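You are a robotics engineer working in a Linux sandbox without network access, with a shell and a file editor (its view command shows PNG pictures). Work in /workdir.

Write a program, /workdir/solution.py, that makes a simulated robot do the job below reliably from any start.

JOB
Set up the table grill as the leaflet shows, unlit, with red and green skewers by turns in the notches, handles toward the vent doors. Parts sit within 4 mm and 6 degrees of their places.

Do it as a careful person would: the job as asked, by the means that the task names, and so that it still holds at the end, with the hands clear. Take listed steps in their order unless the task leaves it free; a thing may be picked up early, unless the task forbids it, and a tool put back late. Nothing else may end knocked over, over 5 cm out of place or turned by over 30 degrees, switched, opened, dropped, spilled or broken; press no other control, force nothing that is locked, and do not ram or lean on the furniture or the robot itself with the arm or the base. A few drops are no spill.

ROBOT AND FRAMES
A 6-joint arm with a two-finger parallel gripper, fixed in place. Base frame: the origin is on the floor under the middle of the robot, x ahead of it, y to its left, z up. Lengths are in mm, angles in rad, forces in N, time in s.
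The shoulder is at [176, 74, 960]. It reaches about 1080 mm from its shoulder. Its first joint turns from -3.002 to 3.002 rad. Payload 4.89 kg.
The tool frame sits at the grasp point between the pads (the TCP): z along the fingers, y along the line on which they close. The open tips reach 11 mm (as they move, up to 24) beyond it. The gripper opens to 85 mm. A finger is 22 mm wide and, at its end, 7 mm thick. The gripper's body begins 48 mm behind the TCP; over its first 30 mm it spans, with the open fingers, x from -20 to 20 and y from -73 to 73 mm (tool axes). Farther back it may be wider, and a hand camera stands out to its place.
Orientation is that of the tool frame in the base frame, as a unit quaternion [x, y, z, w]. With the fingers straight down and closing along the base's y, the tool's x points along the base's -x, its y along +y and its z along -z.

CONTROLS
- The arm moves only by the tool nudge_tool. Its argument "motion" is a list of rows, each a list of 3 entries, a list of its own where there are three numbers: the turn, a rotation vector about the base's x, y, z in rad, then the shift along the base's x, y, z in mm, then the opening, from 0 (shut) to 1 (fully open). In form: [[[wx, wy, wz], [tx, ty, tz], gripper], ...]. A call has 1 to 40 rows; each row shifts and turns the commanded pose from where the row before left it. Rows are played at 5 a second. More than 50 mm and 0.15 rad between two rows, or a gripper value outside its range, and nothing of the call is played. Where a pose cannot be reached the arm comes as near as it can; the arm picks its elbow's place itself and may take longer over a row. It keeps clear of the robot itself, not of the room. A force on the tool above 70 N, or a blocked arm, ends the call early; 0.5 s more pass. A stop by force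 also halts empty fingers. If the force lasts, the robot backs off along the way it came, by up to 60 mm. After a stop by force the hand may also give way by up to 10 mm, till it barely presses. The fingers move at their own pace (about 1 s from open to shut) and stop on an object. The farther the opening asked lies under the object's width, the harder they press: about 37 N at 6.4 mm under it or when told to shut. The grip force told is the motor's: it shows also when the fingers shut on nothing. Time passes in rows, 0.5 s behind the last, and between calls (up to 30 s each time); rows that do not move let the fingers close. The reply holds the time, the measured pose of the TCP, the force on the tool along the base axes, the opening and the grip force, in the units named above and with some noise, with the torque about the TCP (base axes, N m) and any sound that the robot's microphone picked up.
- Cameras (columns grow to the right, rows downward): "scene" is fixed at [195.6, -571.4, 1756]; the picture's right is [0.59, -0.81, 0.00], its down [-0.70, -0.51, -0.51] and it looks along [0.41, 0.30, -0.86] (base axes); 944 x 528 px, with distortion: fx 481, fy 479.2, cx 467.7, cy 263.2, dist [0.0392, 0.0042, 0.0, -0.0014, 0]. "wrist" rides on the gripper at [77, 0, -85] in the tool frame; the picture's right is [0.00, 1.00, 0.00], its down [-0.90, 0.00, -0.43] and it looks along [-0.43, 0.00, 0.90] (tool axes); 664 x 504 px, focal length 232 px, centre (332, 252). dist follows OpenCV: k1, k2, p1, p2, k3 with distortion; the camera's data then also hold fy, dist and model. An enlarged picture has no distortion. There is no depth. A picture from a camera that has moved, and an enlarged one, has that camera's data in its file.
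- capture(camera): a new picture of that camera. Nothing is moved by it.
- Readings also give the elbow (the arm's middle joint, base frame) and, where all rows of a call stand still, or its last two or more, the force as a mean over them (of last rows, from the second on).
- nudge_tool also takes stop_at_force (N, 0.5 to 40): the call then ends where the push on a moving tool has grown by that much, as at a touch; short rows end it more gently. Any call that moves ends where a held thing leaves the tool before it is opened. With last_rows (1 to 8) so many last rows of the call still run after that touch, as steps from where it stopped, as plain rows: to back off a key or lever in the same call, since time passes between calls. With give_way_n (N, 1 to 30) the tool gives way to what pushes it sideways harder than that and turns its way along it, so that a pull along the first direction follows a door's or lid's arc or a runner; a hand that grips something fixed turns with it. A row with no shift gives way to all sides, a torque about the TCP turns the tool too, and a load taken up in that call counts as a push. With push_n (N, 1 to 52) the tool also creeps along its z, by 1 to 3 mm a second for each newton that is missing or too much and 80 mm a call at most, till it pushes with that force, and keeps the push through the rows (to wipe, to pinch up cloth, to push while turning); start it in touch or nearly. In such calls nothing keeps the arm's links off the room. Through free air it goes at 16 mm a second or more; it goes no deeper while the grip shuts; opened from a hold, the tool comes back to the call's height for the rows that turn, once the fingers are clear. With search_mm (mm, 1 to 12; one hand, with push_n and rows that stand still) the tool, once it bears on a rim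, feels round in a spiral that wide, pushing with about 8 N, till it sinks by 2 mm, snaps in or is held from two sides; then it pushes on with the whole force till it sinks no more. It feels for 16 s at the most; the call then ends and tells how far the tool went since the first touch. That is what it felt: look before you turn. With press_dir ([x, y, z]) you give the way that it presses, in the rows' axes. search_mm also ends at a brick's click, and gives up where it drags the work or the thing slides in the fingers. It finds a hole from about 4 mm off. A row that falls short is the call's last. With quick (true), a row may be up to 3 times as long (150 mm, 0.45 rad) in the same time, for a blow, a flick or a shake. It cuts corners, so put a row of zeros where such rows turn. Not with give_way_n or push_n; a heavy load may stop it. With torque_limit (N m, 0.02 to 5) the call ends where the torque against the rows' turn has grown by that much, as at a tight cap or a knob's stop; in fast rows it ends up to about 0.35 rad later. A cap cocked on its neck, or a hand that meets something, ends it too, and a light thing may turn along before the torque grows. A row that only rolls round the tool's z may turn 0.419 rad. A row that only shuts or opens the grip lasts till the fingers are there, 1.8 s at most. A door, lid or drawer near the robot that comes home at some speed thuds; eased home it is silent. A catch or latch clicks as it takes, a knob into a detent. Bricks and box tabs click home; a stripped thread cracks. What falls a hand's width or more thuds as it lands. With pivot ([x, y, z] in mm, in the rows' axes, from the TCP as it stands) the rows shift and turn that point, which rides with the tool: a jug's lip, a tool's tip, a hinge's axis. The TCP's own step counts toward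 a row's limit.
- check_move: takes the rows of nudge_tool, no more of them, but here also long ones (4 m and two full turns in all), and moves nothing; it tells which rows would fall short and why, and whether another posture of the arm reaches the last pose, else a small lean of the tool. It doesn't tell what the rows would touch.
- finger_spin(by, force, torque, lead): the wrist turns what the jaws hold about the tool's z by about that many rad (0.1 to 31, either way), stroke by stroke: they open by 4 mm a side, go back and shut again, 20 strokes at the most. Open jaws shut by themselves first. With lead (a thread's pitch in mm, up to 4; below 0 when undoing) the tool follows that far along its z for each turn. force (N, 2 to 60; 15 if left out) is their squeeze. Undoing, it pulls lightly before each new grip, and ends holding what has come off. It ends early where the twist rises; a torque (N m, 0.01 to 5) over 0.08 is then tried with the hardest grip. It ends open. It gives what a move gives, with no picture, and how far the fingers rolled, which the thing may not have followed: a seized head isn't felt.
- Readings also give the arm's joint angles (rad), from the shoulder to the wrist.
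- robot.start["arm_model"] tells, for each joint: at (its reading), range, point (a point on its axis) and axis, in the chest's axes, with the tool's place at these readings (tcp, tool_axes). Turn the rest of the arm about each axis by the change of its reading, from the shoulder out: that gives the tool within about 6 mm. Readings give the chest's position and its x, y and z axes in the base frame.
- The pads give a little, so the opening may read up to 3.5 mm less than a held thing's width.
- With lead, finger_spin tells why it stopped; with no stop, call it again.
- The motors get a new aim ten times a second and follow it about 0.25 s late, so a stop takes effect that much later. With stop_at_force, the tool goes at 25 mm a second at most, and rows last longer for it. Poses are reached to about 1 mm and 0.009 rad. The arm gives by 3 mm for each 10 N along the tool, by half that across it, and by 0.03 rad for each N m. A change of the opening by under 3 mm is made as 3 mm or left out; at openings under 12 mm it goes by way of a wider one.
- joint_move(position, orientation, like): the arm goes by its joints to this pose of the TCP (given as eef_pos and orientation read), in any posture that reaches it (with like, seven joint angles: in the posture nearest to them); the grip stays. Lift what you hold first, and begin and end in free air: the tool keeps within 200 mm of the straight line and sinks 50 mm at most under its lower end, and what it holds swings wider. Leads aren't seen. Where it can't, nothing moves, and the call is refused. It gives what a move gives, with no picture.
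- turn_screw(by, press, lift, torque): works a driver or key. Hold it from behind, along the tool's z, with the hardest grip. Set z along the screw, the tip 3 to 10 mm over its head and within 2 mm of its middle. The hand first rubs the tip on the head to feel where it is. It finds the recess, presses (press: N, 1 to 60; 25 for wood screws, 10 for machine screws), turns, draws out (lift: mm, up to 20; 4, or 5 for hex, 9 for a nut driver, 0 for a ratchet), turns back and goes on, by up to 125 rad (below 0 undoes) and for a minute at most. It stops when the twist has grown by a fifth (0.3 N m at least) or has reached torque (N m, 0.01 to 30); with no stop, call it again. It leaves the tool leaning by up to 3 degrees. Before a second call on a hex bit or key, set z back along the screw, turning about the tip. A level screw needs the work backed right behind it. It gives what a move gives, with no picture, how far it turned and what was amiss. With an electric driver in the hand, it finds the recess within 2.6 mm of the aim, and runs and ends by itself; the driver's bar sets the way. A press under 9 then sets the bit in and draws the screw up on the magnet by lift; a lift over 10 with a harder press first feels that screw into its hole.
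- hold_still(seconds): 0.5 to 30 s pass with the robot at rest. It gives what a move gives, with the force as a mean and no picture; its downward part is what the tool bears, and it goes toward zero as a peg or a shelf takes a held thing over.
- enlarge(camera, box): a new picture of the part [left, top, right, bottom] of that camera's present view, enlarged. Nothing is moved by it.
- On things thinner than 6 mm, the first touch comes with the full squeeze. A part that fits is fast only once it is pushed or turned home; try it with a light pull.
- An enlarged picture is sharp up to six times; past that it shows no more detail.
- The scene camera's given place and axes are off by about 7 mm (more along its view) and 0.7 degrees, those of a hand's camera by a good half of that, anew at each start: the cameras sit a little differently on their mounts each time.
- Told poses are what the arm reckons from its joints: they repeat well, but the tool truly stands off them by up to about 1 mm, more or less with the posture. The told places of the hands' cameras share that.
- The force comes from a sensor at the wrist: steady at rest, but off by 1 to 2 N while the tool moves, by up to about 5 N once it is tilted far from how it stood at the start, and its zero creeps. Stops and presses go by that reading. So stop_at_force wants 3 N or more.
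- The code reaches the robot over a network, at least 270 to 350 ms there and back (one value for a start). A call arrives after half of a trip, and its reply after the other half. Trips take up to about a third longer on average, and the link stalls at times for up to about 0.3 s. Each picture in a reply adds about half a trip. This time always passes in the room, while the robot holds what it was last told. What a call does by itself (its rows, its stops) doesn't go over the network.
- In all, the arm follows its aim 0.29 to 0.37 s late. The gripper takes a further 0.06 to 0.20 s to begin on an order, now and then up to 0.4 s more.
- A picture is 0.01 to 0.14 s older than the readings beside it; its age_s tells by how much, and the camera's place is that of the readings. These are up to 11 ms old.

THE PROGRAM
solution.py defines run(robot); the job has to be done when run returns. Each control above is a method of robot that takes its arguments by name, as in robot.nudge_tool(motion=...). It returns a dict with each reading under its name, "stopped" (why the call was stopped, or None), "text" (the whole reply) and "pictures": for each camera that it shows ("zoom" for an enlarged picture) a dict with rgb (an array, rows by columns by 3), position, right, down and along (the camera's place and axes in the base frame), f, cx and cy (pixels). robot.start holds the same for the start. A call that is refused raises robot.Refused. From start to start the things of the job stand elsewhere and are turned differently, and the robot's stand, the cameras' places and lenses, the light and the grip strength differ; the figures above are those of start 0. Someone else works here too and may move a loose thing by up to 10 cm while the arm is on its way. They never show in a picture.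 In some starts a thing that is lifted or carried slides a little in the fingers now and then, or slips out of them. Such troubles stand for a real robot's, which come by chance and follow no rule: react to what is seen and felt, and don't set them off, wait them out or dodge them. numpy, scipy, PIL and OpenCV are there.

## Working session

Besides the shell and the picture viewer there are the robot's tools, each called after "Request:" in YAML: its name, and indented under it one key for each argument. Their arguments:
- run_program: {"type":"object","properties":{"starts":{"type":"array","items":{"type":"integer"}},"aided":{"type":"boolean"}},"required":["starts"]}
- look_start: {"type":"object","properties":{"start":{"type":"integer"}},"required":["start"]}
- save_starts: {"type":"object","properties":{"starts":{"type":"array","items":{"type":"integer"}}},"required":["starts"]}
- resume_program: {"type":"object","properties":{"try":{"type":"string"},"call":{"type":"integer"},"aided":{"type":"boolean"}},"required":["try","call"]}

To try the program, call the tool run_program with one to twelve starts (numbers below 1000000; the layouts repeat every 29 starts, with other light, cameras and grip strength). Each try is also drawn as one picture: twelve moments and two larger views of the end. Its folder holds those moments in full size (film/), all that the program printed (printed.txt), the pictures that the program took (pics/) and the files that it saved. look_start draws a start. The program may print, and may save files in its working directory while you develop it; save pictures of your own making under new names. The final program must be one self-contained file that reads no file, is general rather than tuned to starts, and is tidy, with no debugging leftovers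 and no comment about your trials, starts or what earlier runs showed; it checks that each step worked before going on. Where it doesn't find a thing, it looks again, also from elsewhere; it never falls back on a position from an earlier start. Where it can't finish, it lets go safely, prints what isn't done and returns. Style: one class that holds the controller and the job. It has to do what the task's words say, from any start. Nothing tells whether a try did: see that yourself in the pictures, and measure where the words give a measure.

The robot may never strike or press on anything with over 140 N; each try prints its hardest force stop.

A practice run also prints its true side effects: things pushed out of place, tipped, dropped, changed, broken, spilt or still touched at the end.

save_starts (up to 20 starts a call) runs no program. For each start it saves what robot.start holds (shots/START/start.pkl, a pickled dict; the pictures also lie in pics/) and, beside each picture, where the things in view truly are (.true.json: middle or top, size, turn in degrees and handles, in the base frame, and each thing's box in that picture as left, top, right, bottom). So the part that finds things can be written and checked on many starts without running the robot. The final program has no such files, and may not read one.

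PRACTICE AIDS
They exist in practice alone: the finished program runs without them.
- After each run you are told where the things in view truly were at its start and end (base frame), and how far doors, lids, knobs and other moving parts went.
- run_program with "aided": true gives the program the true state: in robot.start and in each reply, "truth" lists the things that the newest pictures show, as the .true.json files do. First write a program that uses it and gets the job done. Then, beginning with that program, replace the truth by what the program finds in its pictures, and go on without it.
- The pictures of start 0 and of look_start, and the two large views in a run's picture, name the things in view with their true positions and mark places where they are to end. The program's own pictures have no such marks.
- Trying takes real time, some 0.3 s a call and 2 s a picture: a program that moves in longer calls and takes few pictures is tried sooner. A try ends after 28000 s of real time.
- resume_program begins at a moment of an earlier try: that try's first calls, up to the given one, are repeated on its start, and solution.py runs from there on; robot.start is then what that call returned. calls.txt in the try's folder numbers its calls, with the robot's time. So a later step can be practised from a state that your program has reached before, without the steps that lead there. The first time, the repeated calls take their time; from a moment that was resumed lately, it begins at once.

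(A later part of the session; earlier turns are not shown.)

```bash
cd /workdir; cat src/b_vision.py
```

```text
# ---------------------------------------------------------------- pictures

def make_view(picture, mount=np.eye(4), width=None):
    """A picture with its camera; a hand camera's comes with its mount's error and the jaws' opening."""
    rgb, f = np.ascontiguousarray(picture["rgb"], np.uint8), float(picture["f"])
    centre = np.array([picture["cx"], picture["cy"]], float) - 0.5
    if picture.get("dist") is not None:
        lens, plain = ([[f, 0, centre[0]], [0, fy, centre[1]], [0, 0, 1]] for fy in (picture.get("fy", f), f))
        rgb = cv2.undistort(rgb, np.array(lens), np.array(picture["dist"], float), None, np.array(plain))
    left, _, right = np.linalg.svd(np.c_[picture["right"], picture["down"], picture["along"]])
    told = pose(left @ right, picture["position"])
    image = cv2.GaussianBlur(255 * (rgb / np.float32(255)) ** 0.7, (0, 0), 0.8)
    slopes = [cv2.Sobel(image, cv2.CV_32F, dx, 1 - dx, scale=1 / 8) for dx in (1, 0)]
    grain = float(np.median(norm(slopes[0][::3, ::3], axis=2)))
    view = Record(rgb=rgb, image=image, slopes=slopes, grain=grain, f=f, centre=centre, told=told,
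                  camera=told @ mount, tool=None if width is None else told @ inv(CAMERA), width=width, tints=None)
    view.free = free_pixels(view)
    return view


def project(view, points):
    local = carry(inv(view.camera), points)
    return view.f * local[..., :2] / np.maximum(local[..., 2:], 1.0) + view.centre


def blank(mask, view, bodies, frame):
    for body in bodies:
        outline = cv2.convexHull(np.clip(project(view, carry(frame, body)), -2e4, 2e4).astype(np.int32))
        cv2.fillConvexPoly(mask, outline, 0)


def free_pixels(view):
    """Where the hand is not in the picture."""
    mask = np.ones(view.rgb.shape[:2], np.uint8)
    if view.tool is not None:
        blank(mask, view, hand_model(round(view.width)).bodies, view.tool)
    return cv2.erode(mask, np.ones((9, 9)), borderValue=0, borderType=cv2.BORDER_CONSTANT)


def tints(view):
    """For each colour that a model names, where the picture shows it."""
    if view.tints is None:
        r, g, b = np.moveaxis(cv2.GaussianBlur(view.rgb.astype(np.float32), (0, 0), 1.0) + 4, 2, 0)
        light = (r + g + b) / 3
        usual = np.percentile(light[::4, ::4], 70)
        plain = (np.abs(r / g - 1) < 0.17) & (np.abs(b / g - 1) < 0.2)
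        masks = {"red": (r > 1.7 * g) & (b > 0.7 * g), "green": (g > 1.05 * r) & (g > 1.35 * b),
                 "brown": (r > 1.1 * g) & (r > 1.14 * b) & (light < 0.8 * usual),
                 "knob": (r > 1.03 * b) & (b > 0.68 * g) & (light < 0.9 * usual),
                 "brass": (b < 0.5 * g) & (r < 1.6 * g) & (r > g),
                 "wood": (r > 1.03 * g) & (r < 1.6 * g) & (b < 0.82 * g) & (b > 0.35 * g),
                 "cream": (r > 1.03 * g) & (r < 1.35 * g) & (b < 0.95 * g) & (b > 0.66 * g) & (light > usual),
                 "dark": (light < 0.6 * usual) & (r < 1.35 * g), "grey": plain & (light > 0.4 * usual),
                 "white": plain & (light > usual)}
        view.tints = {name: mask.astype(np.uint8) for name, mask in masks.items()}
    return view.tints


def sample(image, pixels):
    pixels = pixels.astype(np.float32)
    return cv2.remap(image, pixels[..., 0], pixels[..., 1], cv2.INTER_LINEAR, borderMode=cv2.BORDER_REPLICATE)


def in_sight(view, points, covers):
    """Which points the picture shows; covers are (solid, pose, slack)."""
    pixels = project(view, points)
    size = np.array(view.rgb.shape[1::-1])
    seen = (pixels > 5).all(1) & (pixels < size - 6).all(1)
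    if view.tool is not None:
        covers = [*covers, (hand_model(round(view.width)).cover, view.tool, -1.2)]
    for body, frame, slack in covers:
        if seen.any():
            back = inv(frame)
            seen[seen] = ~hides(body, carry(back, points[seen]), carry(back, view.camera[:3, 3]), slack)
    return seen


def outline(edges, frame, eye):
    """Places and directions of a model's edge points as the eye sees them."""
    points, along = carry(frame, edges[:, :3]), edges[:, 3:6] @ frame[:3, :3].T
    across = np.cross(along, unit(eye - points))
    return points + edges[:, 6:] * unit(across), along, norm(across, axis=1) > 0.3


def match(view, edges, frame, covers, reach):
    """For each edge point in sight, the likeliest edge of the picture within reach (mm) across it."""
    points, along, usable = outline(edges, frame, view.camera[:3, 3])
    usable[usable] = in_sight(view, points[usable], covers)
    if usable.sum() < 3:
        return None
    points, along = points[usable], along[usable]
    pixels = project(view, points)
    along = unit(project(view, points + along) - pixels)
    normal = along[:, ::-1] * (1, -1)
    scale = carry(inv(view.camera), points)[:, 2] / view.f
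    span = np.maximum(reach / scale, 2.0)
    step = max(0.5, span.max() / 24)
    offsets = step * np.arange(-int(span.max() / step) - 2, int(span.max() / step) + 3)
    across = lengthwise = 0
    for slide in (-2, 0, 2):
        grid = pixels[:, None] + offsets[:, None] * normal[:, None] + slide * along[:, None]
        dx, dy = sample(view.slopes[0], grid), sample(view.slopes[1], grid)
        across = across + (dx * normal[:, None, :1] + dy * normal[:, None, 1:]) / 3
        lengthwise = lengthwise + (dx * along[:, None, :1] + dy * along[:, None, 1:]) / 3
    slope = norm(across, axis=2)
    clean = np.clip((slope - 1.5 * norm(lengthwise, axis=2) - 1.5 * view.grain) / (4 + 2 * view.grain), 0, None)
    peaks = (slope[:, 1:-1] >= slope[:, 2:]) & (slope[:, 1:-1] >= slope[:, :-2])
    merit = peaks * clean[:, 1:-1] ** 0.4 * np.exp(-(offsets[1:-1] / span[:, None]) ** 2)
    rows, best = np.arange(len(points)), merit.argmax(1) + 1
    before, top, after = (slope[rows, best + k] for k in (-1, 0, 1))
    found = offsets[best] + step * np.clip((before - after) / np.minimum(2 * (before + after - 2 * top), -1e-6), -1, 1)
    return Record(view=view, points=carry(inv(frame), points), normal=normal, scale=scale, offset=found,
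                  pixels=pixels + found[:, None] * normal, trust=np.minimum(clean[rows, best], 1) * (merit.max(1) > 0))


def misfit(found, frame, reach):
    """Points, their misses (mm), each miss's gradient by the point's place, and robust weights."""
    view, points = found.view, carry(frame, found.points)
    miss = ((project(view, points) - found.pixels) * found.normal).sum(1) * found.scale
    local = carry(inv(view.camera), points)
    slope = np.c_[found.normal, -(found.normal * local[:, :2]).sum(1) / local[:, 2]] @ view.camera[:3, :3].T
    noise = np.hypot(0.2, 0.4 * found.scale)
    weight = found.trust / (1 + (miss / np.maximum(reach / 3, noise)) ** 2) / noise ** 2
    return points, miss, slope, weight * min(1.0, 40 / len(miss))


def jacobian(points, slope, frame):
    """How the misses change with a twist of the points about this frame's axes."""
    return np.c_[slope @ frame[:3, :3], np.cross(points - frame[:3, 3], slope) @ frame[:3, :3]]


def firmness(spread):
    """The prior of a twist that is known to within so many mm and degrees."""
    return np.diag(1 / np.r_[spread[:3], np.radians(spread[3:])] ** 2)


def refine(shape, start, views, covers, spread, reaches=(4, 2.5, 1.5, 1), axes=None):
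    """Fits a model to the pictures; spread is the doubt in its start pose, about the frame axes."""
    if axes is None:
        axes = shift(*carry(start, shape.middle))
    prior, change, frame = firmness(spread), np.zeros(6), start
    for reach in reaches:
        found = [match(view, shape.edges, frame, [(shape.solid, frame, 0.6), *covers], reach) for view in views]
        for _ in range(3):
            normal, gradient = prior.copy(), prior @ change
            for item in filter(None, found):
                points, miss, slope, weight = misfit(item, frame, reach)
                rows = jacobian(points, slope, pose(axes[:3, :3], carry(axes, change[:3])))
                normal += rows.T @ (rows * weight[:, None])
                gradient += rows.T @ (weight * miss)
            change = change - np.linalg.solve(normal, gradient)
            frame = axes @ twist(change) @ inv(axes) @ start
    return frame


def agreement(shape, frame, views, covers):
    """0 to 1: how well the pictures show the model at this pose, by its edges and its colours."""
    covers = [(shape.solid, frame, 0.6), *covers]
    hits, tinted = [], []
    for view in views:
        found = match(view, shape.edges, frame, covers, 1.0)
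        if found is not None:
            hits += list(found.trust * np.exp(-(found.offset / np.hypot(1.0, 0.8 / found.scale)) ** 2))
        if len(shape.spots):
            spots = carry(frame, shape.spots)
            pixels = project(view, spots).round().astype(int)
            tinted += [tints(view)[shape.colours[i]][pixels[i, 1], pixels[i, 0]]
                       for i in np.flatnonzero(in_sight(view, spots, covers))]
    edge_share = sum(hits) / (len(hits) + 10)
    return edge_share * (0.4 + 0.6 * np.mean(tinted)) if tinted else edge_share


# ---------------------------------------------------------------- searching a top

BINS = 12
LATTICE = np.array(list(itertools.product(np.linspace(-0.8, 0.8, 5), repeat=3)))


def make_chart(views, ground, area, cell=2.5, masked=(), margin=135):
    """The pictures laid on the level planes over an area (x0, x1, y0, y1) of the ground frame."""
    rim = int(margin / cell)
    size = np.array([(area[1] - area[0]) / cell, (area[3] - area[2]) / cell], int) + 1
    masks = [view.free.copy() for view in views]
    for mask, view in zip(masks, views):
        for bodies, frame in masked:
            blank(mask, view, bodies, frame)
    return Record(views=views, masks=masks, ground=ground, cell=cell, size=size, rim=rim, layers={},
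                  corner=np.array(area[::2], float))


def layer(chart, height):
    """Maps (0 to 255) of the edges by direction and of the colours, for things at this height."""
    if height not in chart.layers:
        size = tuple(int(n) for n in chart.size + 2 * chart.rim)
        fine, cell = (2 * size[0], 2 * size[1]), chart.cell / 2
        origin = chart.corner - chart.rim * chart.cell - cell / 2
        grid = np.array([[cell, 0, origin[0]], [0, cell, origin[1]], [0, 0, height], [0, 0, 1]])
        maps, count = {}, np.full(size[::-1], 0.02, np.float32)
        for view, mask in zip(chart.views, chart.masks):
            lens = np.array([[view.f, 0, view.centre[0]], [0, view.f, view.centre[1]], [0, 0, 1]])
            warp = lens @ (inv(view.camera) @ chart.ground @ grid)[:3]
            lay = functools.partial(cv2.warpPerspective, M=warp, dsize=fine,
                                    flags=cv2.INTER_LINEAR | cv2.WARP_INVERSE_MAP)
            shrink = functools.partial(cv2.resize, dsize=size, interpolation=cv2.INTER_AREA)
            pixels = cell * view.f / max(view.camera[2, 3] - chart.ground[2, 3] - height, 50)
            image = lay(cv2.GaussianBlur(view.image, (0, 0), max(0.3, 0.45 * pixels)))
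            dx, dy = (cv2.Sobel(image, cv2.CV_32F, k, 1 - k, scale=1 / 8) for k in (1, 0))
            xx, xy, yy = (cv2.transform(a * b, np.ones((1, 3))) for a, b in ((dx, dx), (dx, dy), (dy, dy)))
            strength = np.clip(np.sqrt(xx + yy) / (7 * min(1, pixels) ** 0.7) - 0.3, 0, 1)
            angle = np.arctan2(2 * xy, xx - yy) / 2
            valid = shrink(lay(mask).astype(np.float32))
            count += valid
            for k in range(BINS):
                off = np.abs((angle - np.float32((k / BINS - 0.5) * np.pi)) % np.float32(np.pi) - np.float32(np.pi / 2))
                answer = cv2.dilate(strength * np.clip(1.6 - off * 4, 0, 1), np.ones((3, 3)))
                maps[k] = maps.get(k, 0) + valid * shrink(answer)
            for name, tint in tints(view).items():
                maps[name] = maps.get(name, 0) + valid * shrink(lay(tint).astype(np.float32))
        chart.layers[height] = {key: cv2.convertScaleAbs((total + 0.005) / count, alpha=255)
                                for key, total in maps.items()}
    return chart.layers[height]


def template(shape, rest):
    """The level edges and the coloured spots of a resting model that show from above."""
    def shown(points, slack):
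        eyes = [carry(inv(rest), (300 * x, 300 * y, 2000)) for x in SIDES for y in SIDES]
        return ~np.any([hides(shape.solid, carry(inv(rest), points), eye, slack) for eye in eyes], axis=0)
    points, along, usable = outline(shape.edges, rest, 1e5 * UP)
    keep = np.flatnonzero(usable & (np.abs(along[:, 2]) < 0.7) & shown(points, 0.6))
    keep = keep[np.linspace(0, len(keep) - 1, min(len(keep), 72)).astype(int)]
    spots = carry(rest, shape.spots)
    lit = np.flatnonzero(shown(spots, 2)) if len(spots) else []
    return points[keep], np.arctan2(along[keep, 0], -along[keep, 1]), spots[lit], [shape.colours[i] for i in lit]


def sweep(shape, chart, count, floors=(0,), variants=1, taken=()):
    """The likeliest free places of a model that rests on one of the floors, with some variants of each."""
    width, height = chart.size
    step = np.clip(np.degrees(2 * chart.cell / shape.radius), 2, 10)
    guesses = []
    for floor, rest in itertools.product(floors, shape.rests):
        rest = shift(z=floor) @ rest
        rest = shift(*-carry(rest, shape.middle)[:2]) @ rest
        points, normals, spots, colours = template(shape, rest)
        places = np.vstack([points, spots])
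        layers = [layer(chart, 8 * round((z - 4) / 8) + 4) for z in places[:, 2]]
        for yaw in np.arange(0, shape.span, step):
            cells = np.clip(np.round(carry(turn("z", yaw), places)[:, :2] / chart.cell).astype(int) + chart.rim,
                            0, 2 * chart.rim)
            keys = [*np.round((normals + np.radians(yaw)) * BINS / np.pi).astype(int) % BINS, *colours]
            totals = np.zeros((2, height, width), np.uint16)
            for index, ((i, j), key, maps) in enumerate(zip(cells, keys, layers)):
                totals[int(index >= len(points))] += maps[key][j:j + height, i:i + width]
            score = totals[0] / np.float32(255 * len(points))
            if colours:
                score *= 0.3 + totals[1] * np.float32(0.7 / 255 / len(colours))
            peaks = np.flatnonzero((score >= cv2.dilate(score, np.ones((5, 5)))) & (score > 0.5 * score.max()))
            for peak in peaks[np.argsort(-score.flat[peaks])[:3 * count + 6]]:
                place = chart.corner + chart.cell * np.array([peak % width, peak // width])
                guesses.append((score.flat[peak], place, yaw, rest))
    groups = []
    for score, place, yaw, rest in sorted(guesses, key=lambda guess: -guess[0])[:1500]:
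        guess = Record(shape=shape, score=score, frame=chart.ground @ shift(*place) @ turn("z", yaw) @ rest)
        group = next((group for group in groups if overlap(guess, group[0], 14)), None)
        if group is None:
            if len(groups) == count:
                break
            if not any(overlap(guess, thing) for thing in taken):
                groups.append([guess])
        elif len(group) < variants and all(mm > 7 or degrees > 10 for mm, degrees in
                                           (offset(shape, guess.frame, other.frame) for other in group)):
            group.append(guess)
    return [guess for group in groups for guess in group]


def nearest_twin(shape, frame, other):
    """The pose that puts the model where frame does and is turned the least from other."""
    return max((frame @ twin for twin in shape.twins), key=lambda t: (t[:3, :3] * other[:3, :3]).sum())


def offset(shape, frame, other):
    """Millimetres and degrees by which a model at one pose is off another."""
    twin = nearest_twin(shape, frame, other)
    degrees = apart(twin, other)[1]
    if shape.axle is not None:
        degrees = np.degrees(np.arccos(np.clip(twin[:3, shape.axle] @ other[:3, shape.axle], -1, 1)))
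    return norm(carry(twin, shape.middle) - carry(other, shape.middle)), degrees


def overlap(a, b, margin=0.0):
    """Whether two things that were seen would have to share their room, or two doors their plate."""
    margin += 4 * (a.shape is b.shape is MODELS["vent door"])
    into = inv(b.frame) @ a.frame
    if norm(carry(into, a.shape.middle) - b.shape.middle) > a.shape.radius + b.shape.radius + margin:
        return False
    inside = np.abs(carry(into, a.shape.middle + a.shape.half * LATTICE) - b.shape.middle) < b.shape.half + margin
    around = np.abs(carry(inv(into), b.shape.middle + b.shape.half * LATTICE) - a.shape.middle) < a.shape.half + margin
    return max(inside.all(1).mean(), around.all(1).mean()) > 0.12


def calibrate(views, grill, mount, reaches):
    """Fits the level grill's pose and the hand camera's mount together."""
    shape = MODELS["grill"]
    prior = np.zeros((12, 12))
    prior[:6, :6], prior[6:, 6:] = firmness([50, 50, 50, 1e-4, 1e-4, 20]), firmness([6, 6, 6, 0.6, 0.6, 0.6])
    for reach in reaches:
        found = [match(view, shape.edges, grill, [(shape.solid, grill, 0.6)], reach) for view in views]
        for _ in range(4):
            normal, gradient = prior.copy(), prior @ np.r_[np.zeros(6), mount[:3, 3], spin(np.eye(4), mount)]
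            for item in filter(None, found):
                points, miss, slope, weight = misfit(item, grill, reach)
                rows = np.c_[jacobian(points, slope, grill), -jacobian(points, slope, item.view.camera)]
                normal += rows.T @ (rows * weight[:, None])
                gradient += rows.T @ (weight * miss)
            change = -np.linalg.solve(normal, gradient)
            grill, mount = grill @ twist(change[:6]), mount @ twist(change[6:])
            for view in views:
                view.camera = view.told @ mount
    return grill, mount
```

```bash
cd /workdir; sed -n 1,430p src/c_job.py
```

```text
# ---------------------------------------------------------------- the job

CRUISE, SKIM = RIM + 42, 75.0
SAFE_LINE = -70.0
WORKPLACE = (-570, 540, -270, 270)
HIDEOUTS = [Record(middle=(-340, -140, 25), outlooks=((-50, 30, 280), (0, 45, 280), (50, 30, 280)),
                   area=(-440, -240, -200, -80), floors=(0,)),
            Record(middle=(0, 0, 80), outlooks=((-60, 15, 300), (0, 0, 300), (60, 15, 300)),
                   area=(-190, 190, -130, 150), floors=(0, 55, 82, RIM, RIM + 12)),
            *[Record(middle=(x, 280, 0), outlooks=((-30, 25, 340), (30, 25, 340)),
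                     area=(x - 190, x + 190, 170, 430), floors=(-MAT_THICKNESS,)) for x in (430, -430)]]
NUDGES = [(0, 0), (0, -0.8), (0, 0.8), (0.8, 0), (-0.8, 0)]
ASCENT = (0, 12, 30, 60, 90, 120)
GOES = 12


class GrillJob:
    """Controls the arm and works through the leaflet. A setback raises RuntimeError and the step starts anew."""

    def __init__(self, robot):
        self.robot = robot
        start = robot.start
        self.shoulder = np.array(start["chest position"], float) + start["arm_model"]["point"][0]
        self.lens = make_view(start["pictures"]["wrist"])
        self.mount, self.biases = np.eye(4), [np.zeros(3)]
        self.opening = FULL_OPENING
        self.grill = self.held = None
        self.grill_moved = False
        self.things, self.failed, self.barred, self.doubts = [], [], [], []
        self.side = 0
        self.note(start)

    # ------------------------------------------------------------ moving

    def note(self, reply):
        self.reading = np.array(reply["eef_pos"], float)
        self.tool = pose(Rotation.from_quat(reply["orientation"]).as_matrix(),
                         self.reading + np.mean(self.biases, axis=0))
        self.width, self.squeeze = reply["gripper_width"], reply["gripper_force"]
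        return reply.get("stopped") or reply.get("out of reach, approached as far as the arm can")

    def rows(self, path, pace, arc=0.14):
        """Rows from the tool's pose along a path of poses, of pace mm and arc rad at the most."""
        rows = []
        for a, b in zip([self.tool, *path], path):
            turned, moved = spin(a, b), b[:3, 3] - a[:3, 3]
            count = int(max(norm(turned) / arc, norm(moved) / pace)) + 1
            rows += [[(turned / count).tolist(), (moved / count).tolist(), self.opening / FULL_OPENING]] * count
        return rows

    def play(self, rows, **options):
        """Plays rows; tells why they were stopped, if they were."""
        for first in range(0, len(rows), 40):
            stopped = self.note(self.robot.nudge_tool(motion=rows[first:first + 40], **options))
            if self.held and (self.width < self.held.grip.width - 5 or self.squeeze < 1):
                kind, self.held = self.held.thing.kind, None
                raise RuntimeError(f"the {kind} slipped out of the fingers")
            if stopped:
                return stopped
        return None

    def move(self, *path, pace=45.0):
        stopped = self.play(self.rows([*path, path[-1]], pace))
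        if not stopped and apart(self.tool, path[-1])[0] > 3:
            stopped = self.play(self.rows([path[-1]] * 2, pace))
        if stopped or apart(self.tool, path[-1])[0] > 8:
            raise RuntimeError(f"the arm didn't get there ({stopped})")

    def set_jaws(self, opening):
        self.opening = float(np.clip(opening, 0, FULL_OPENING))
        self.play(self.rows([self.tool] * 2, 1))

    def settle(self, goal, tolerance, point=(0, 0, 0)):
        """Moves to a pose near by, until a point of the tool frame is that close to its place."""
        for _ in range(5):
            miss = carry(goal, point) - carry(self.tool, point)
            if norm(miss[:2]) < tolerance and abs(miss[2]) < 1.5 and apart(goal, self.tool)[1] < 0.6 * tolerance:
                return
            self.move(goal, pace=20)

    def lower(self, *legs, force=6.0):
        """Goes straight down by legs of (mm, mm a row) until it touches; tells whether it did."""
        rows = [row for depth, pace in legs if abs(depth) > 0.2
                for row in self.rows([raised(self.tool, -depth)], pace)]
        return bool(self.play(rows, stop_at_force=force))

    def headroom(self, points):
        """How far points must rise to pass over the loose parts and, where they are near it, the grill."""
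        if self.grill is None:
            return 0.0
        x, y, z = carry(inv(self.grill), points).T
        beside = np.hypot(np.maximum(np.abs(x) - 140, 0), np.maximum(np.abs(y - 10) - 130, 0))
        return (np.interp(beside, (40, 110), (CRUISE, SKIM)) - z).max()

    def route(self, start, goal, held=None):
        """Poses that lead over everything from start to goal, or None."""
        hand = hand_model(round(held.grip.width if held else FULL_OPENING))
        loads = [(hand, np.eye(4))] + ([(held.thing.shape, held.frame)] if held else [])
        points = np.vstack([carry(frame, np.vstack([body.corners, body.skin[::8]])) for body, frame in loads])
        tall = [thing for thing in self.things if thing.kind == "leaflet"]
        for extra, way in itertools.product((0, 70), crossings(start, goal)):
            way = [raised(p, max(0, extra + self.headroom(carry(p, points)))) for p in way]
            if all(self.wrist_room(p) > 0 for p in way[1:]) and \
                    all(self.gap(body, p @ frame, tall) > 12 for p in way[1::2] for body, frame in loads):
                return way
        return None

    def way_to(self, goal, height=0.0):
        """A way up, across and down to so high over a pose, or None. The robot is asked whether it can follow it
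        down to that pose without meeting itself; if not, the pose is barred."""
        above, refused = raised(goal, height), False
        hubs = [] if self.grill is None else [self.grill @ shift(0, -60, CRUISE + 90) @ turn("z", 90) @ DOWN]
        for stops in ([self.tool, above], *([self.tool, hub, above] for hub in hubs)):
            legs = [self.route(a, b, self.held) for a, b in zip(stops, stops[1:])]
            if None not in legs:
                way = [p for leg in legs for p in leg]
                rows = self.rows([*way[:-1:len(way) // 36 + 1], way[-1], above, goal], np.inf, np.inf)
                refused = self.robot.check_move(motion=rows).get("would fall short")
                if not refused:
                    return [way[0], *way, way[-1], above]
        if refused:
            self.barred.append(posture(goal, self.shoulder))
        return None

    def travel(self, goal, height):
        way = self.way_to(goal, height)
        if way is None:
            raise RuntimeError("no way leads there")
        self.move(*way, pace=20 if self.held and self.held.thing.kind == "glaze pot" else 42)

    def hover(self, goal):
        """Goes to the least height over a pose down to which the open hand stays clear."""
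        tight = [height for height in range(50, 200, 15)
                 if self.gap(hand_model(FULL_OPENING), raised(goal, height), self.things) < 8]
        self.travel(goal, max(tight, default=50) + 15)

    # ------------------------------------------------------------ room to move

    def stance(self, tool, height):
        """The arm's posture at a pose from which it must be able to rise so far; None if out of reach or barred."""
        arm = posture(tool, self.shoulder)
        if arm and all(norm(arm.joints[2] - other.joints[2]) > 40 for other in filter(None, self.barred)):
            return posture(raised(tool, height), self.shoulder) and arm
        return None

    def gap(self, body, frame, things):
        """The least distance between a body at this pose and the things, up to 15 mm."""
        least = 15.0
        for thing in things:
            if least > 0:
                least = distance(body, thing.shape, inv(thing.frame) @ frame, least)
        return least

    def wrist_room(self, tool):
        """How far the wrist stays from the table, the grill and the leaflet; below 0 out of reach."""
        arm = posture(tool, self.shoulder)
        if arm is None or self.grill is None:
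            return -1.0 if arm is None else np.inf
        return min([arm.joints[:, 2].min() - self.grill[2, 3]] + [
            depths(thing.shape.solid, carry(inv(thing.frame), arm.joints)).min()
            for thing in self.things if thing.kind in ("grill", "leaflet")]) - WRIST_RADIUS - 10

    def room(self, tool, opening, things):
        """How far the hand and the wrist stay from the table and the things; below 0 out of reach."""
        hand, wrist = hand_model(round(opening)), self.wrist_room(tool)
        if wrist < 0:
            return wrist
        above_table = carry(tool, hand.corners)[:, 2].min() - self.grill[2, 3] + MAT_THICKNESS
        return min(wrist, above_table, self.gap(hand, tool, things))

    def parts(self):
        return [thing for thing in self.things if thing.kind in GRIPS]

    def others(self, *left_out):
        return [thing for thing in self.things if not any(thing is other for other in left_out)]

    def missing(self):
        """For each kind, how many parts have no known place."""
        return {kind: sum(s.kind == kind for s in STEPS) - sum(t.kind == kind for t in self.things) for kind in GRIPS}

    # ------------------------------------------------------------ looking

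    def photo(self, points):
        """A picture of the hand camera, enlarged to these points."""
        size = np.array(self.lens.rgb.shape[1::-1], float)
        self.lens.camera = self.tool @ CAMERA @ self.mount
        pixels = np.clip(project(self.lens, points), 0, size)
        half = size / 2 * np.clip(((np.ptp(pixels, axis=0) + 24) / size).max(), 0.2, 1)
        middle = np.clip((pixels.min(0) + pixels.max(0)) / 2, half, size - half)
        if half[0] > 0.45 * size[0]:
            picture = self.robot.capture(camera="wrist")["pictures"]["wrist"]
        else:
            box = np.r_[middle - half, middle + half].round().astype(int).tolist()
            picture = self.robot.enlarge(camera="wrist", box=box)["pictures"]["zoom"]
        view = make_view(picture, self.mount, self.width)
        self.biases = [*self.biases[-7:], view.tool[:3, 3] - self.reading]
        self.tool = view.tool.copy()
        return view

    def look(self, target, radius, away, side=0, zenith=15):
        """Looks at a place from the robot's side, or so many degrees round from it."""
        toward = heading(self.shoulder - target) + side
        choices = itertools.product((0, -15, 15, -30, 30, -60, 60), (0, 12, -12, 24, 36), (1, 0.85, 1.2))
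        for round_by, more, scale in sorted(choices, key=lambda c: abs(c[0]) / 3 + abs(c[1]) + 60 * abs(c[2] - 1)):
            eye = shift(*target) @ turn("z", toward + round_by) @ turn("y", zenith + more) @ shift(z=away * scale)
            tool = eye @ turn("z", -90) @ turn("x", 180) @ inv(CAMERA)
            free = self.stance(tool, 10) and (self.grill is None or self.room(tool, FULL_OPENING, self.things) > 14)
            way = free and self.way_to(tool)
            if way:
                self.move(*way, pace=42)
                if self.opening < FULL_OPENING:
                    self.set_jaws(FULL_OPENING)
                return self.photo(carry(eye, block(-radius, radius, -radius, radius, 0, 0) - away * scale * UP))
        raise RuntimeError("found no place to look from")

    def look_round(self, grill, outlooks, radius=150, middle=(0, 0, 80)):
        """Looks from outlooks of (degrees round from the grill's front, degrees from above, distance)."""
        target = carry(grill, middle)
        front = heading(-grill[:3, 1]) - heading(self.shoulder - target)
        return [self.look(target, radius, away, front + side, zenith) for side, zenith, away in outlooks]

    def covers(self, *left_out):
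        return [(thing.shape.solid, thing.frame, 0.3) for thing in self.others(*left_out) if thing.kind != "leaflet"]

    def record(self, kind, frame):
        return Record(kind=kind, shape=MODELS[kind], frame=frame, step=None, sure=False, score=1.0)

    def find_grill(self):
        """Finds the grill from afar, looking again from elsewhere while that fails."""
        picture = self.robot.start["pictures"]["scene"]
        for attempt in range(4):
            chart = make_chart([make_view(picture)], np.eye(4), (0, 1100, -1000, 1000), 6)
            guess = sweep(MODELS["rim"], chart, attempt // 2 + 1, (710, 750, 790))[-1].frame
            target = np.r_[guess[:2, 3], 860]
            if self.measure_grill(target):
                return
            self.look(carry(turn("z", (-45, 45)[attempt % 2]), target), 260, 400)
            picture = self.robot.capture(camera="scene")["pictures"]["scene"]
        raise RuntimeError("didn't find the grill")

    def measure_grill(self, target):
        """Fits the grill near a place, and the hand camera's mount with it; tells whether it is there."""
        views = [self.look(target, 260, 400, side, 20) for side in (-35, 35)]
        chart = make_chart(views, shift(*target[:2]), (-120, 120, -120, 120), 4, margin=160)
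        grill = sweep(MODELS["rim"], chart, 1, range(674, 830, 8))[0].frame
        grill = refine(MODELS["rim"], grill, views, [], (9, 9, 9, 1e-3, 1e-3, 5), (9, 6, 4, 3))
        views += self.look_round(grill, ((75, 25, 300), (0, 55, 270), (-75, 25, 300), (0, 0, 300)))
        grill, mount = calibrate(views, grill, self.mount, (9, 9, 7, 5, 4, 3, 2, 1.5, 1, 1))
        if agreement(MODELS["grill"], grill, views[2:], []) < 0.5:
            return False
        placed = [thing for thing in self.things if thing.step]
        for thing in placed:
            thing.frame = grill @ inv(self.grill) @ thing.frame
        self.grill, self.mount, self.things = grill, mount, [self.record("grill", grill), *placed]
        return True

    def sight_grill(self, views, covers):
        """Where the grill stands as seen from these views, which takes out the arm's own error."""
        return refine(MODELS["grill"], self.grill, views, covers, (1, 1, 0.4, 0.03, 0.03, 0.25), (2.5, 1.5, 1, 1))

    def outlines(self):
        return [(thing.shape.bodies, thing.frame) for thing in self.things if thing.kind in ("grill", "leaflet")]

    def survey(self):
        """Looks the whole workplace over and finds what is not yet in its seat."""
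        self.take_stock([self.look(carry(self.grill, (x, -10, 0)), 290, 430, self.side, zenith)
                         for x, zenith in ((380, 4), (170, 22), (-40, 4), (-250, 22), (-400, 10))])

    def take_stock(self, views):
        self.things = [thing for thing in self.things if thing.step or thing.kind not in GRIPS]
        for kind, area in (("mat", (-120, 120, -120, 120)), ("leaflet", (-450, 450, 170, 450))):
            if not any(thing.kind == kind for thing in self.things):
                chart = make_chart(views, self.grill, area, 6, self.outlines(), 480)
                frame = sweep(MODELS[kind], chart, 1)[0].frame
                frame = refine(MODELS[kind], frame, views, self.covers(), (9, 9, 0.1, 0.01, 0.01, 3), (12, 8, 5, 3, 2))
                self.things.append(self.record(kind, frame))
        chart = make_chart(views, self.grill, WORKPLACE, 2.5, self.outlines())
        for thing in self.detect(chart, self.missing(), (0, -MAT_THICKNESS), self.parts(), 0.3 if self.side else 0.42):
            thing.sure = self.level(thing) and thing.score > 0.5
            self.things.append(thing)

    def search(self, kind, hideout):
        """Looks for lost parts where the survey shows little: in the doors' stands, at the grill, behind the board."""
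        views = self.look_round(self.grill, hideout.outlooks, 200, hideout.middle)
        chart = make_chart(views, self.grill, hideout.area, 2.5)
        known = [thing for thing in self.things if alike(thing.kind, kind)]
        wanted = {kind: self.missing()[kind]}
        for thing in self.detect(chart, wanted, hideout.floors, known, 0.36 if self.side else 0.45):
            x, _, z = carry(inv(self.grill) @ thing.frame, thing.shape.corners).T
            if z.min() < 25 or np.abs(x).min() < 125:
                self.things.append(thing)

    def detect(self, chart, wanted, floors, known, least):
        """Up to so many things of each kind that the chart shows besides the known ones, the surest first."""
        def best(limit):
            found = []
            for thing in sorted(guesses, key=lambda guess: -guess.score):
                if thing.score > limit and sum(other.kind == thing.kind for other in found) < wanted[thing.kind] \
                        and not any(overlap(thing, other) for other in known + found):
                    found.append(thing)
            return found

        guesses, covers = [], self.covers()
        for kind in [kind for kind in MODELS if wanted.get(kind)]:
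            shape = MODELS[kind]
            for guess in sweep(shape, chart, wanted[kind] + 2, floors, 2 + len(shape.rests), known + best(0.62)):
                frame = refine(shape, guess.frame, chart.views, covers, (4, 4, 5, 8, 8, 6), (5, 3, 2, 1.5, 1))
                thing = self.record(kind, frame)
                thing.score = guess.score ** 0.25 * self.merit(shape, frame, chart.views, covers) ** 0.75
                thing.score *= self.footing(thing)
                guesses.append(thing)
        return best(least)

    def level(self, thing):
        """Lays a thing's pose flat on the board if it is all but so; tells whether it is."""
        shape = thing.shape
        frame = max((thing.frame @ twin for twin in shape.twins), key=lambda twin: twin[2, 2] - 1e-3 * twin[0, 0])
        thing.frame, rest = frame, shape.rests[0]
        flat = shift(*frame[:2, 3], self.grill[2, 3]) @ turn("z", heading(frame[:3, 0])) @ rest
        off = norm(carry(flat, shape.corners) - carry(frame, shape.corners), axis=1).max()
        if thing.kind == "vent door" or off > 5:
            return False
        thing.frame = flat
        return True

    def merit(self, shape, frame, views, covers):
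        """The pictures' agreement with a pose, less where the thing would reach into the table.
        A rail is taken for upturned only if no notches show on its top."""
        sunk = self.grill[2, 3] - MAT_THICKNESS - carry(frame, shape.corners)[:, 2].min()
        score = agreement(shape, frame, views, covers) * np.interp(sunk, (2, 8), (1, 0.3))
        if shape is not MODELS["rail"] or abs(frame[2, 2]) < 0.7:
            return score
        if frame[2, 2] < 0:
            return 0.78 * score
        return score * np.interp(agreement(MODELS["notches"], frame, views, covers), (0, 0.15), (0.55, 1))

    def footing(self, thing):
        """1 for a thing that rests on something, less if it would hover or reach into the grill."""
        height = carry(thing.frame, thing.shape.corners)[:, 2].min() - self.grill[2, 3] + MAT_THICKNESS
        hover = min(height, self.gap(thing.shape, thing.frame, self.things))
        clash = -self.gap(thing.shape, thing.frame, self.things[:1])
        return np.interp(max(hover, clash), (5, 9), (1, 0.4))

    def fits(self, thing, views, starts, spread, axes=None):
        """Fits from several start poses, the first of which is the likeliest; the best comes first."""
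        covers = self.covers(thing)
        fits = [self.record(thing.kind, refine(thing.shape, start, views, covers, spread, axes=axes))
                for start in starts]
        for fit in fits:
            fit.score = self.merit(thing.shape, fit.frame, views, covers)
        return sorted(fits, key=lambda fit: -fit.score - 0.04 * (fit is fits[0]))

    def locate(self, thing):
        """Fits a thing anew from two sides, and gives those views; forgets it if it isn't there."""
        shape = thing.shape
        for _ in range(3):
            middle = carry(thing.frame, shape.middle)
            views = [self.look(middle, shape.radius + 45, 150 + shape.radius, self.side + side, 25)
                     for side in (-45, 45)]
            self.things = self.others(thing)
            taken = [other for other in self.parts() if alike(other.kind, thing.kind) or not other.step]
            x, y, _ = carry(inv(self.grill), middle)
            chart = make_chart(views, self.grill, (x - 110, x + 110, y - 110, y + 110), 2.0)
            floors = {0, -MAT_THICKNESS, max(0, round(carry(inv(self.grill) @ thing.frame, shape.corners)[:, 2].min()))}
            starts = [thing.frame] + [guess.frame for guess in sweep(shape, chart, 3, floors, 10, taken)]
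            starts += [start @ turn("y", 90) for start in starts if "skewer" in thing.kind]
            fits = [fit for fit in self.fits(thing, views, starts, (4, 4, 4, 8, 8, 6))
                    if fit.score * self.footing(fit) > 0.36
                    and not any(overlap(fit, other) for other in taken if alike(other.kind, thing.kind))]
            if not fits:
                raise RuntimeError(f"the {thing.kind} isn't where it was")
            best = next((fit for fit in fits if fit.score > 0.45 and overlap(fit, thing)), fits[0])
            thing.frame, thing.score = best.frame, best.score
            self.things.append(thing)
            if norm(carry(thing.frame, shape.middle) - middle) < 20:
                break
        self.level(thing)
        thing.sure = True
        return views

    def seated(self, thing, step, views, most=2.8):
        """Whether the pictures show a thing within so many mm of a step's seat, and turned as little."""
        grill = self.sight_grill(views, self.covers())
        seat = nearest_twin(thing.shape, grill @ step.seat, thing.frame)
        starts = [seat] + [seat @ shift(*5.0 * side * way) for way in np.eye(3)[:2] for side in SIDES]
        lean = 2 if step.kind == "vent door" else 0.1
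        fit = self.fits(thing, views, starts, (3, 3, 0.1 + lean / 4, lean, 0.1, 3), pose(grill[:3, :3], seat[:3, 3]))[0]
        if len(views) > 1:
            fit = self.fits(thing, views, [fit.frame, raised(seat, 5), thing.frame], (2, 2, 1, 1, 1, 2))[0]
        mm, degrees = offset(thing.shape, fit.frame, seat)
        thing.frame, thing.score = self.grill @ inv(grill) @ fit.frame, fit.score
        thing.step = step if fit.score > 0.3 and mm < most and degrees < most + 1.8 else None
        return thing.step is not None

    # ------------------------------------------------------------ planning

    def leeway(self, tool, width, things, margins, heights):
        """The opening that leaves the most room on the way up from a pose, and that room."""
        best = Record(room=0.0, opening=None)
        for margin in margins:
            opening, room = min(width + 2 * margin, FULL_OPENING), max(margin, 2.0)
            for height in heights:
                if room > best.room:
                    room = min(room, self.room(raised(tool, height), opening, things))
            if room > best.room:
                best = Record(room=room, opening=opening)
        return best

    def strain(self, tool, height):
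        """The cost of a pose from which the tool must be able to rise so far; it grows near the joints' limits."""
        arm = self.stance(tool, height)
        if arm is None or slant(-tool[:3, 2]) > 72:
            return np.inf
        excess = np.abs([arm.pan, arm.bend - 1.5, arm.roll]) - (1.8, 0.9, 2.6)
        return 0.25 * abs(arm.roll) + np.maximum(excess, 0) @ (12, 5, 3)

    def plan(self, thing, grips, goals, others):
        """The cheapest grip that takes a thing and lets it go at one of the goals, or None."""
        @functools.lru_cache(maxsize=None)
        def entry(index):
            grip = grips[index]
            tool = thing.frame @ grip.taken
            way = self.leeway(tool, grip.width, others, (10, 7, 4.5, 3), ASCENT)
            if way.room > 1:
                hand = hand_model(round(way.opening))
                way.room = min(way.room, self.room(tool, grip.width, others) + 1,
                               *(1.6 * self.gap(hand, raised(tool, height), [thing]) for height in (0, 10, 20, 35)))
            return way
```

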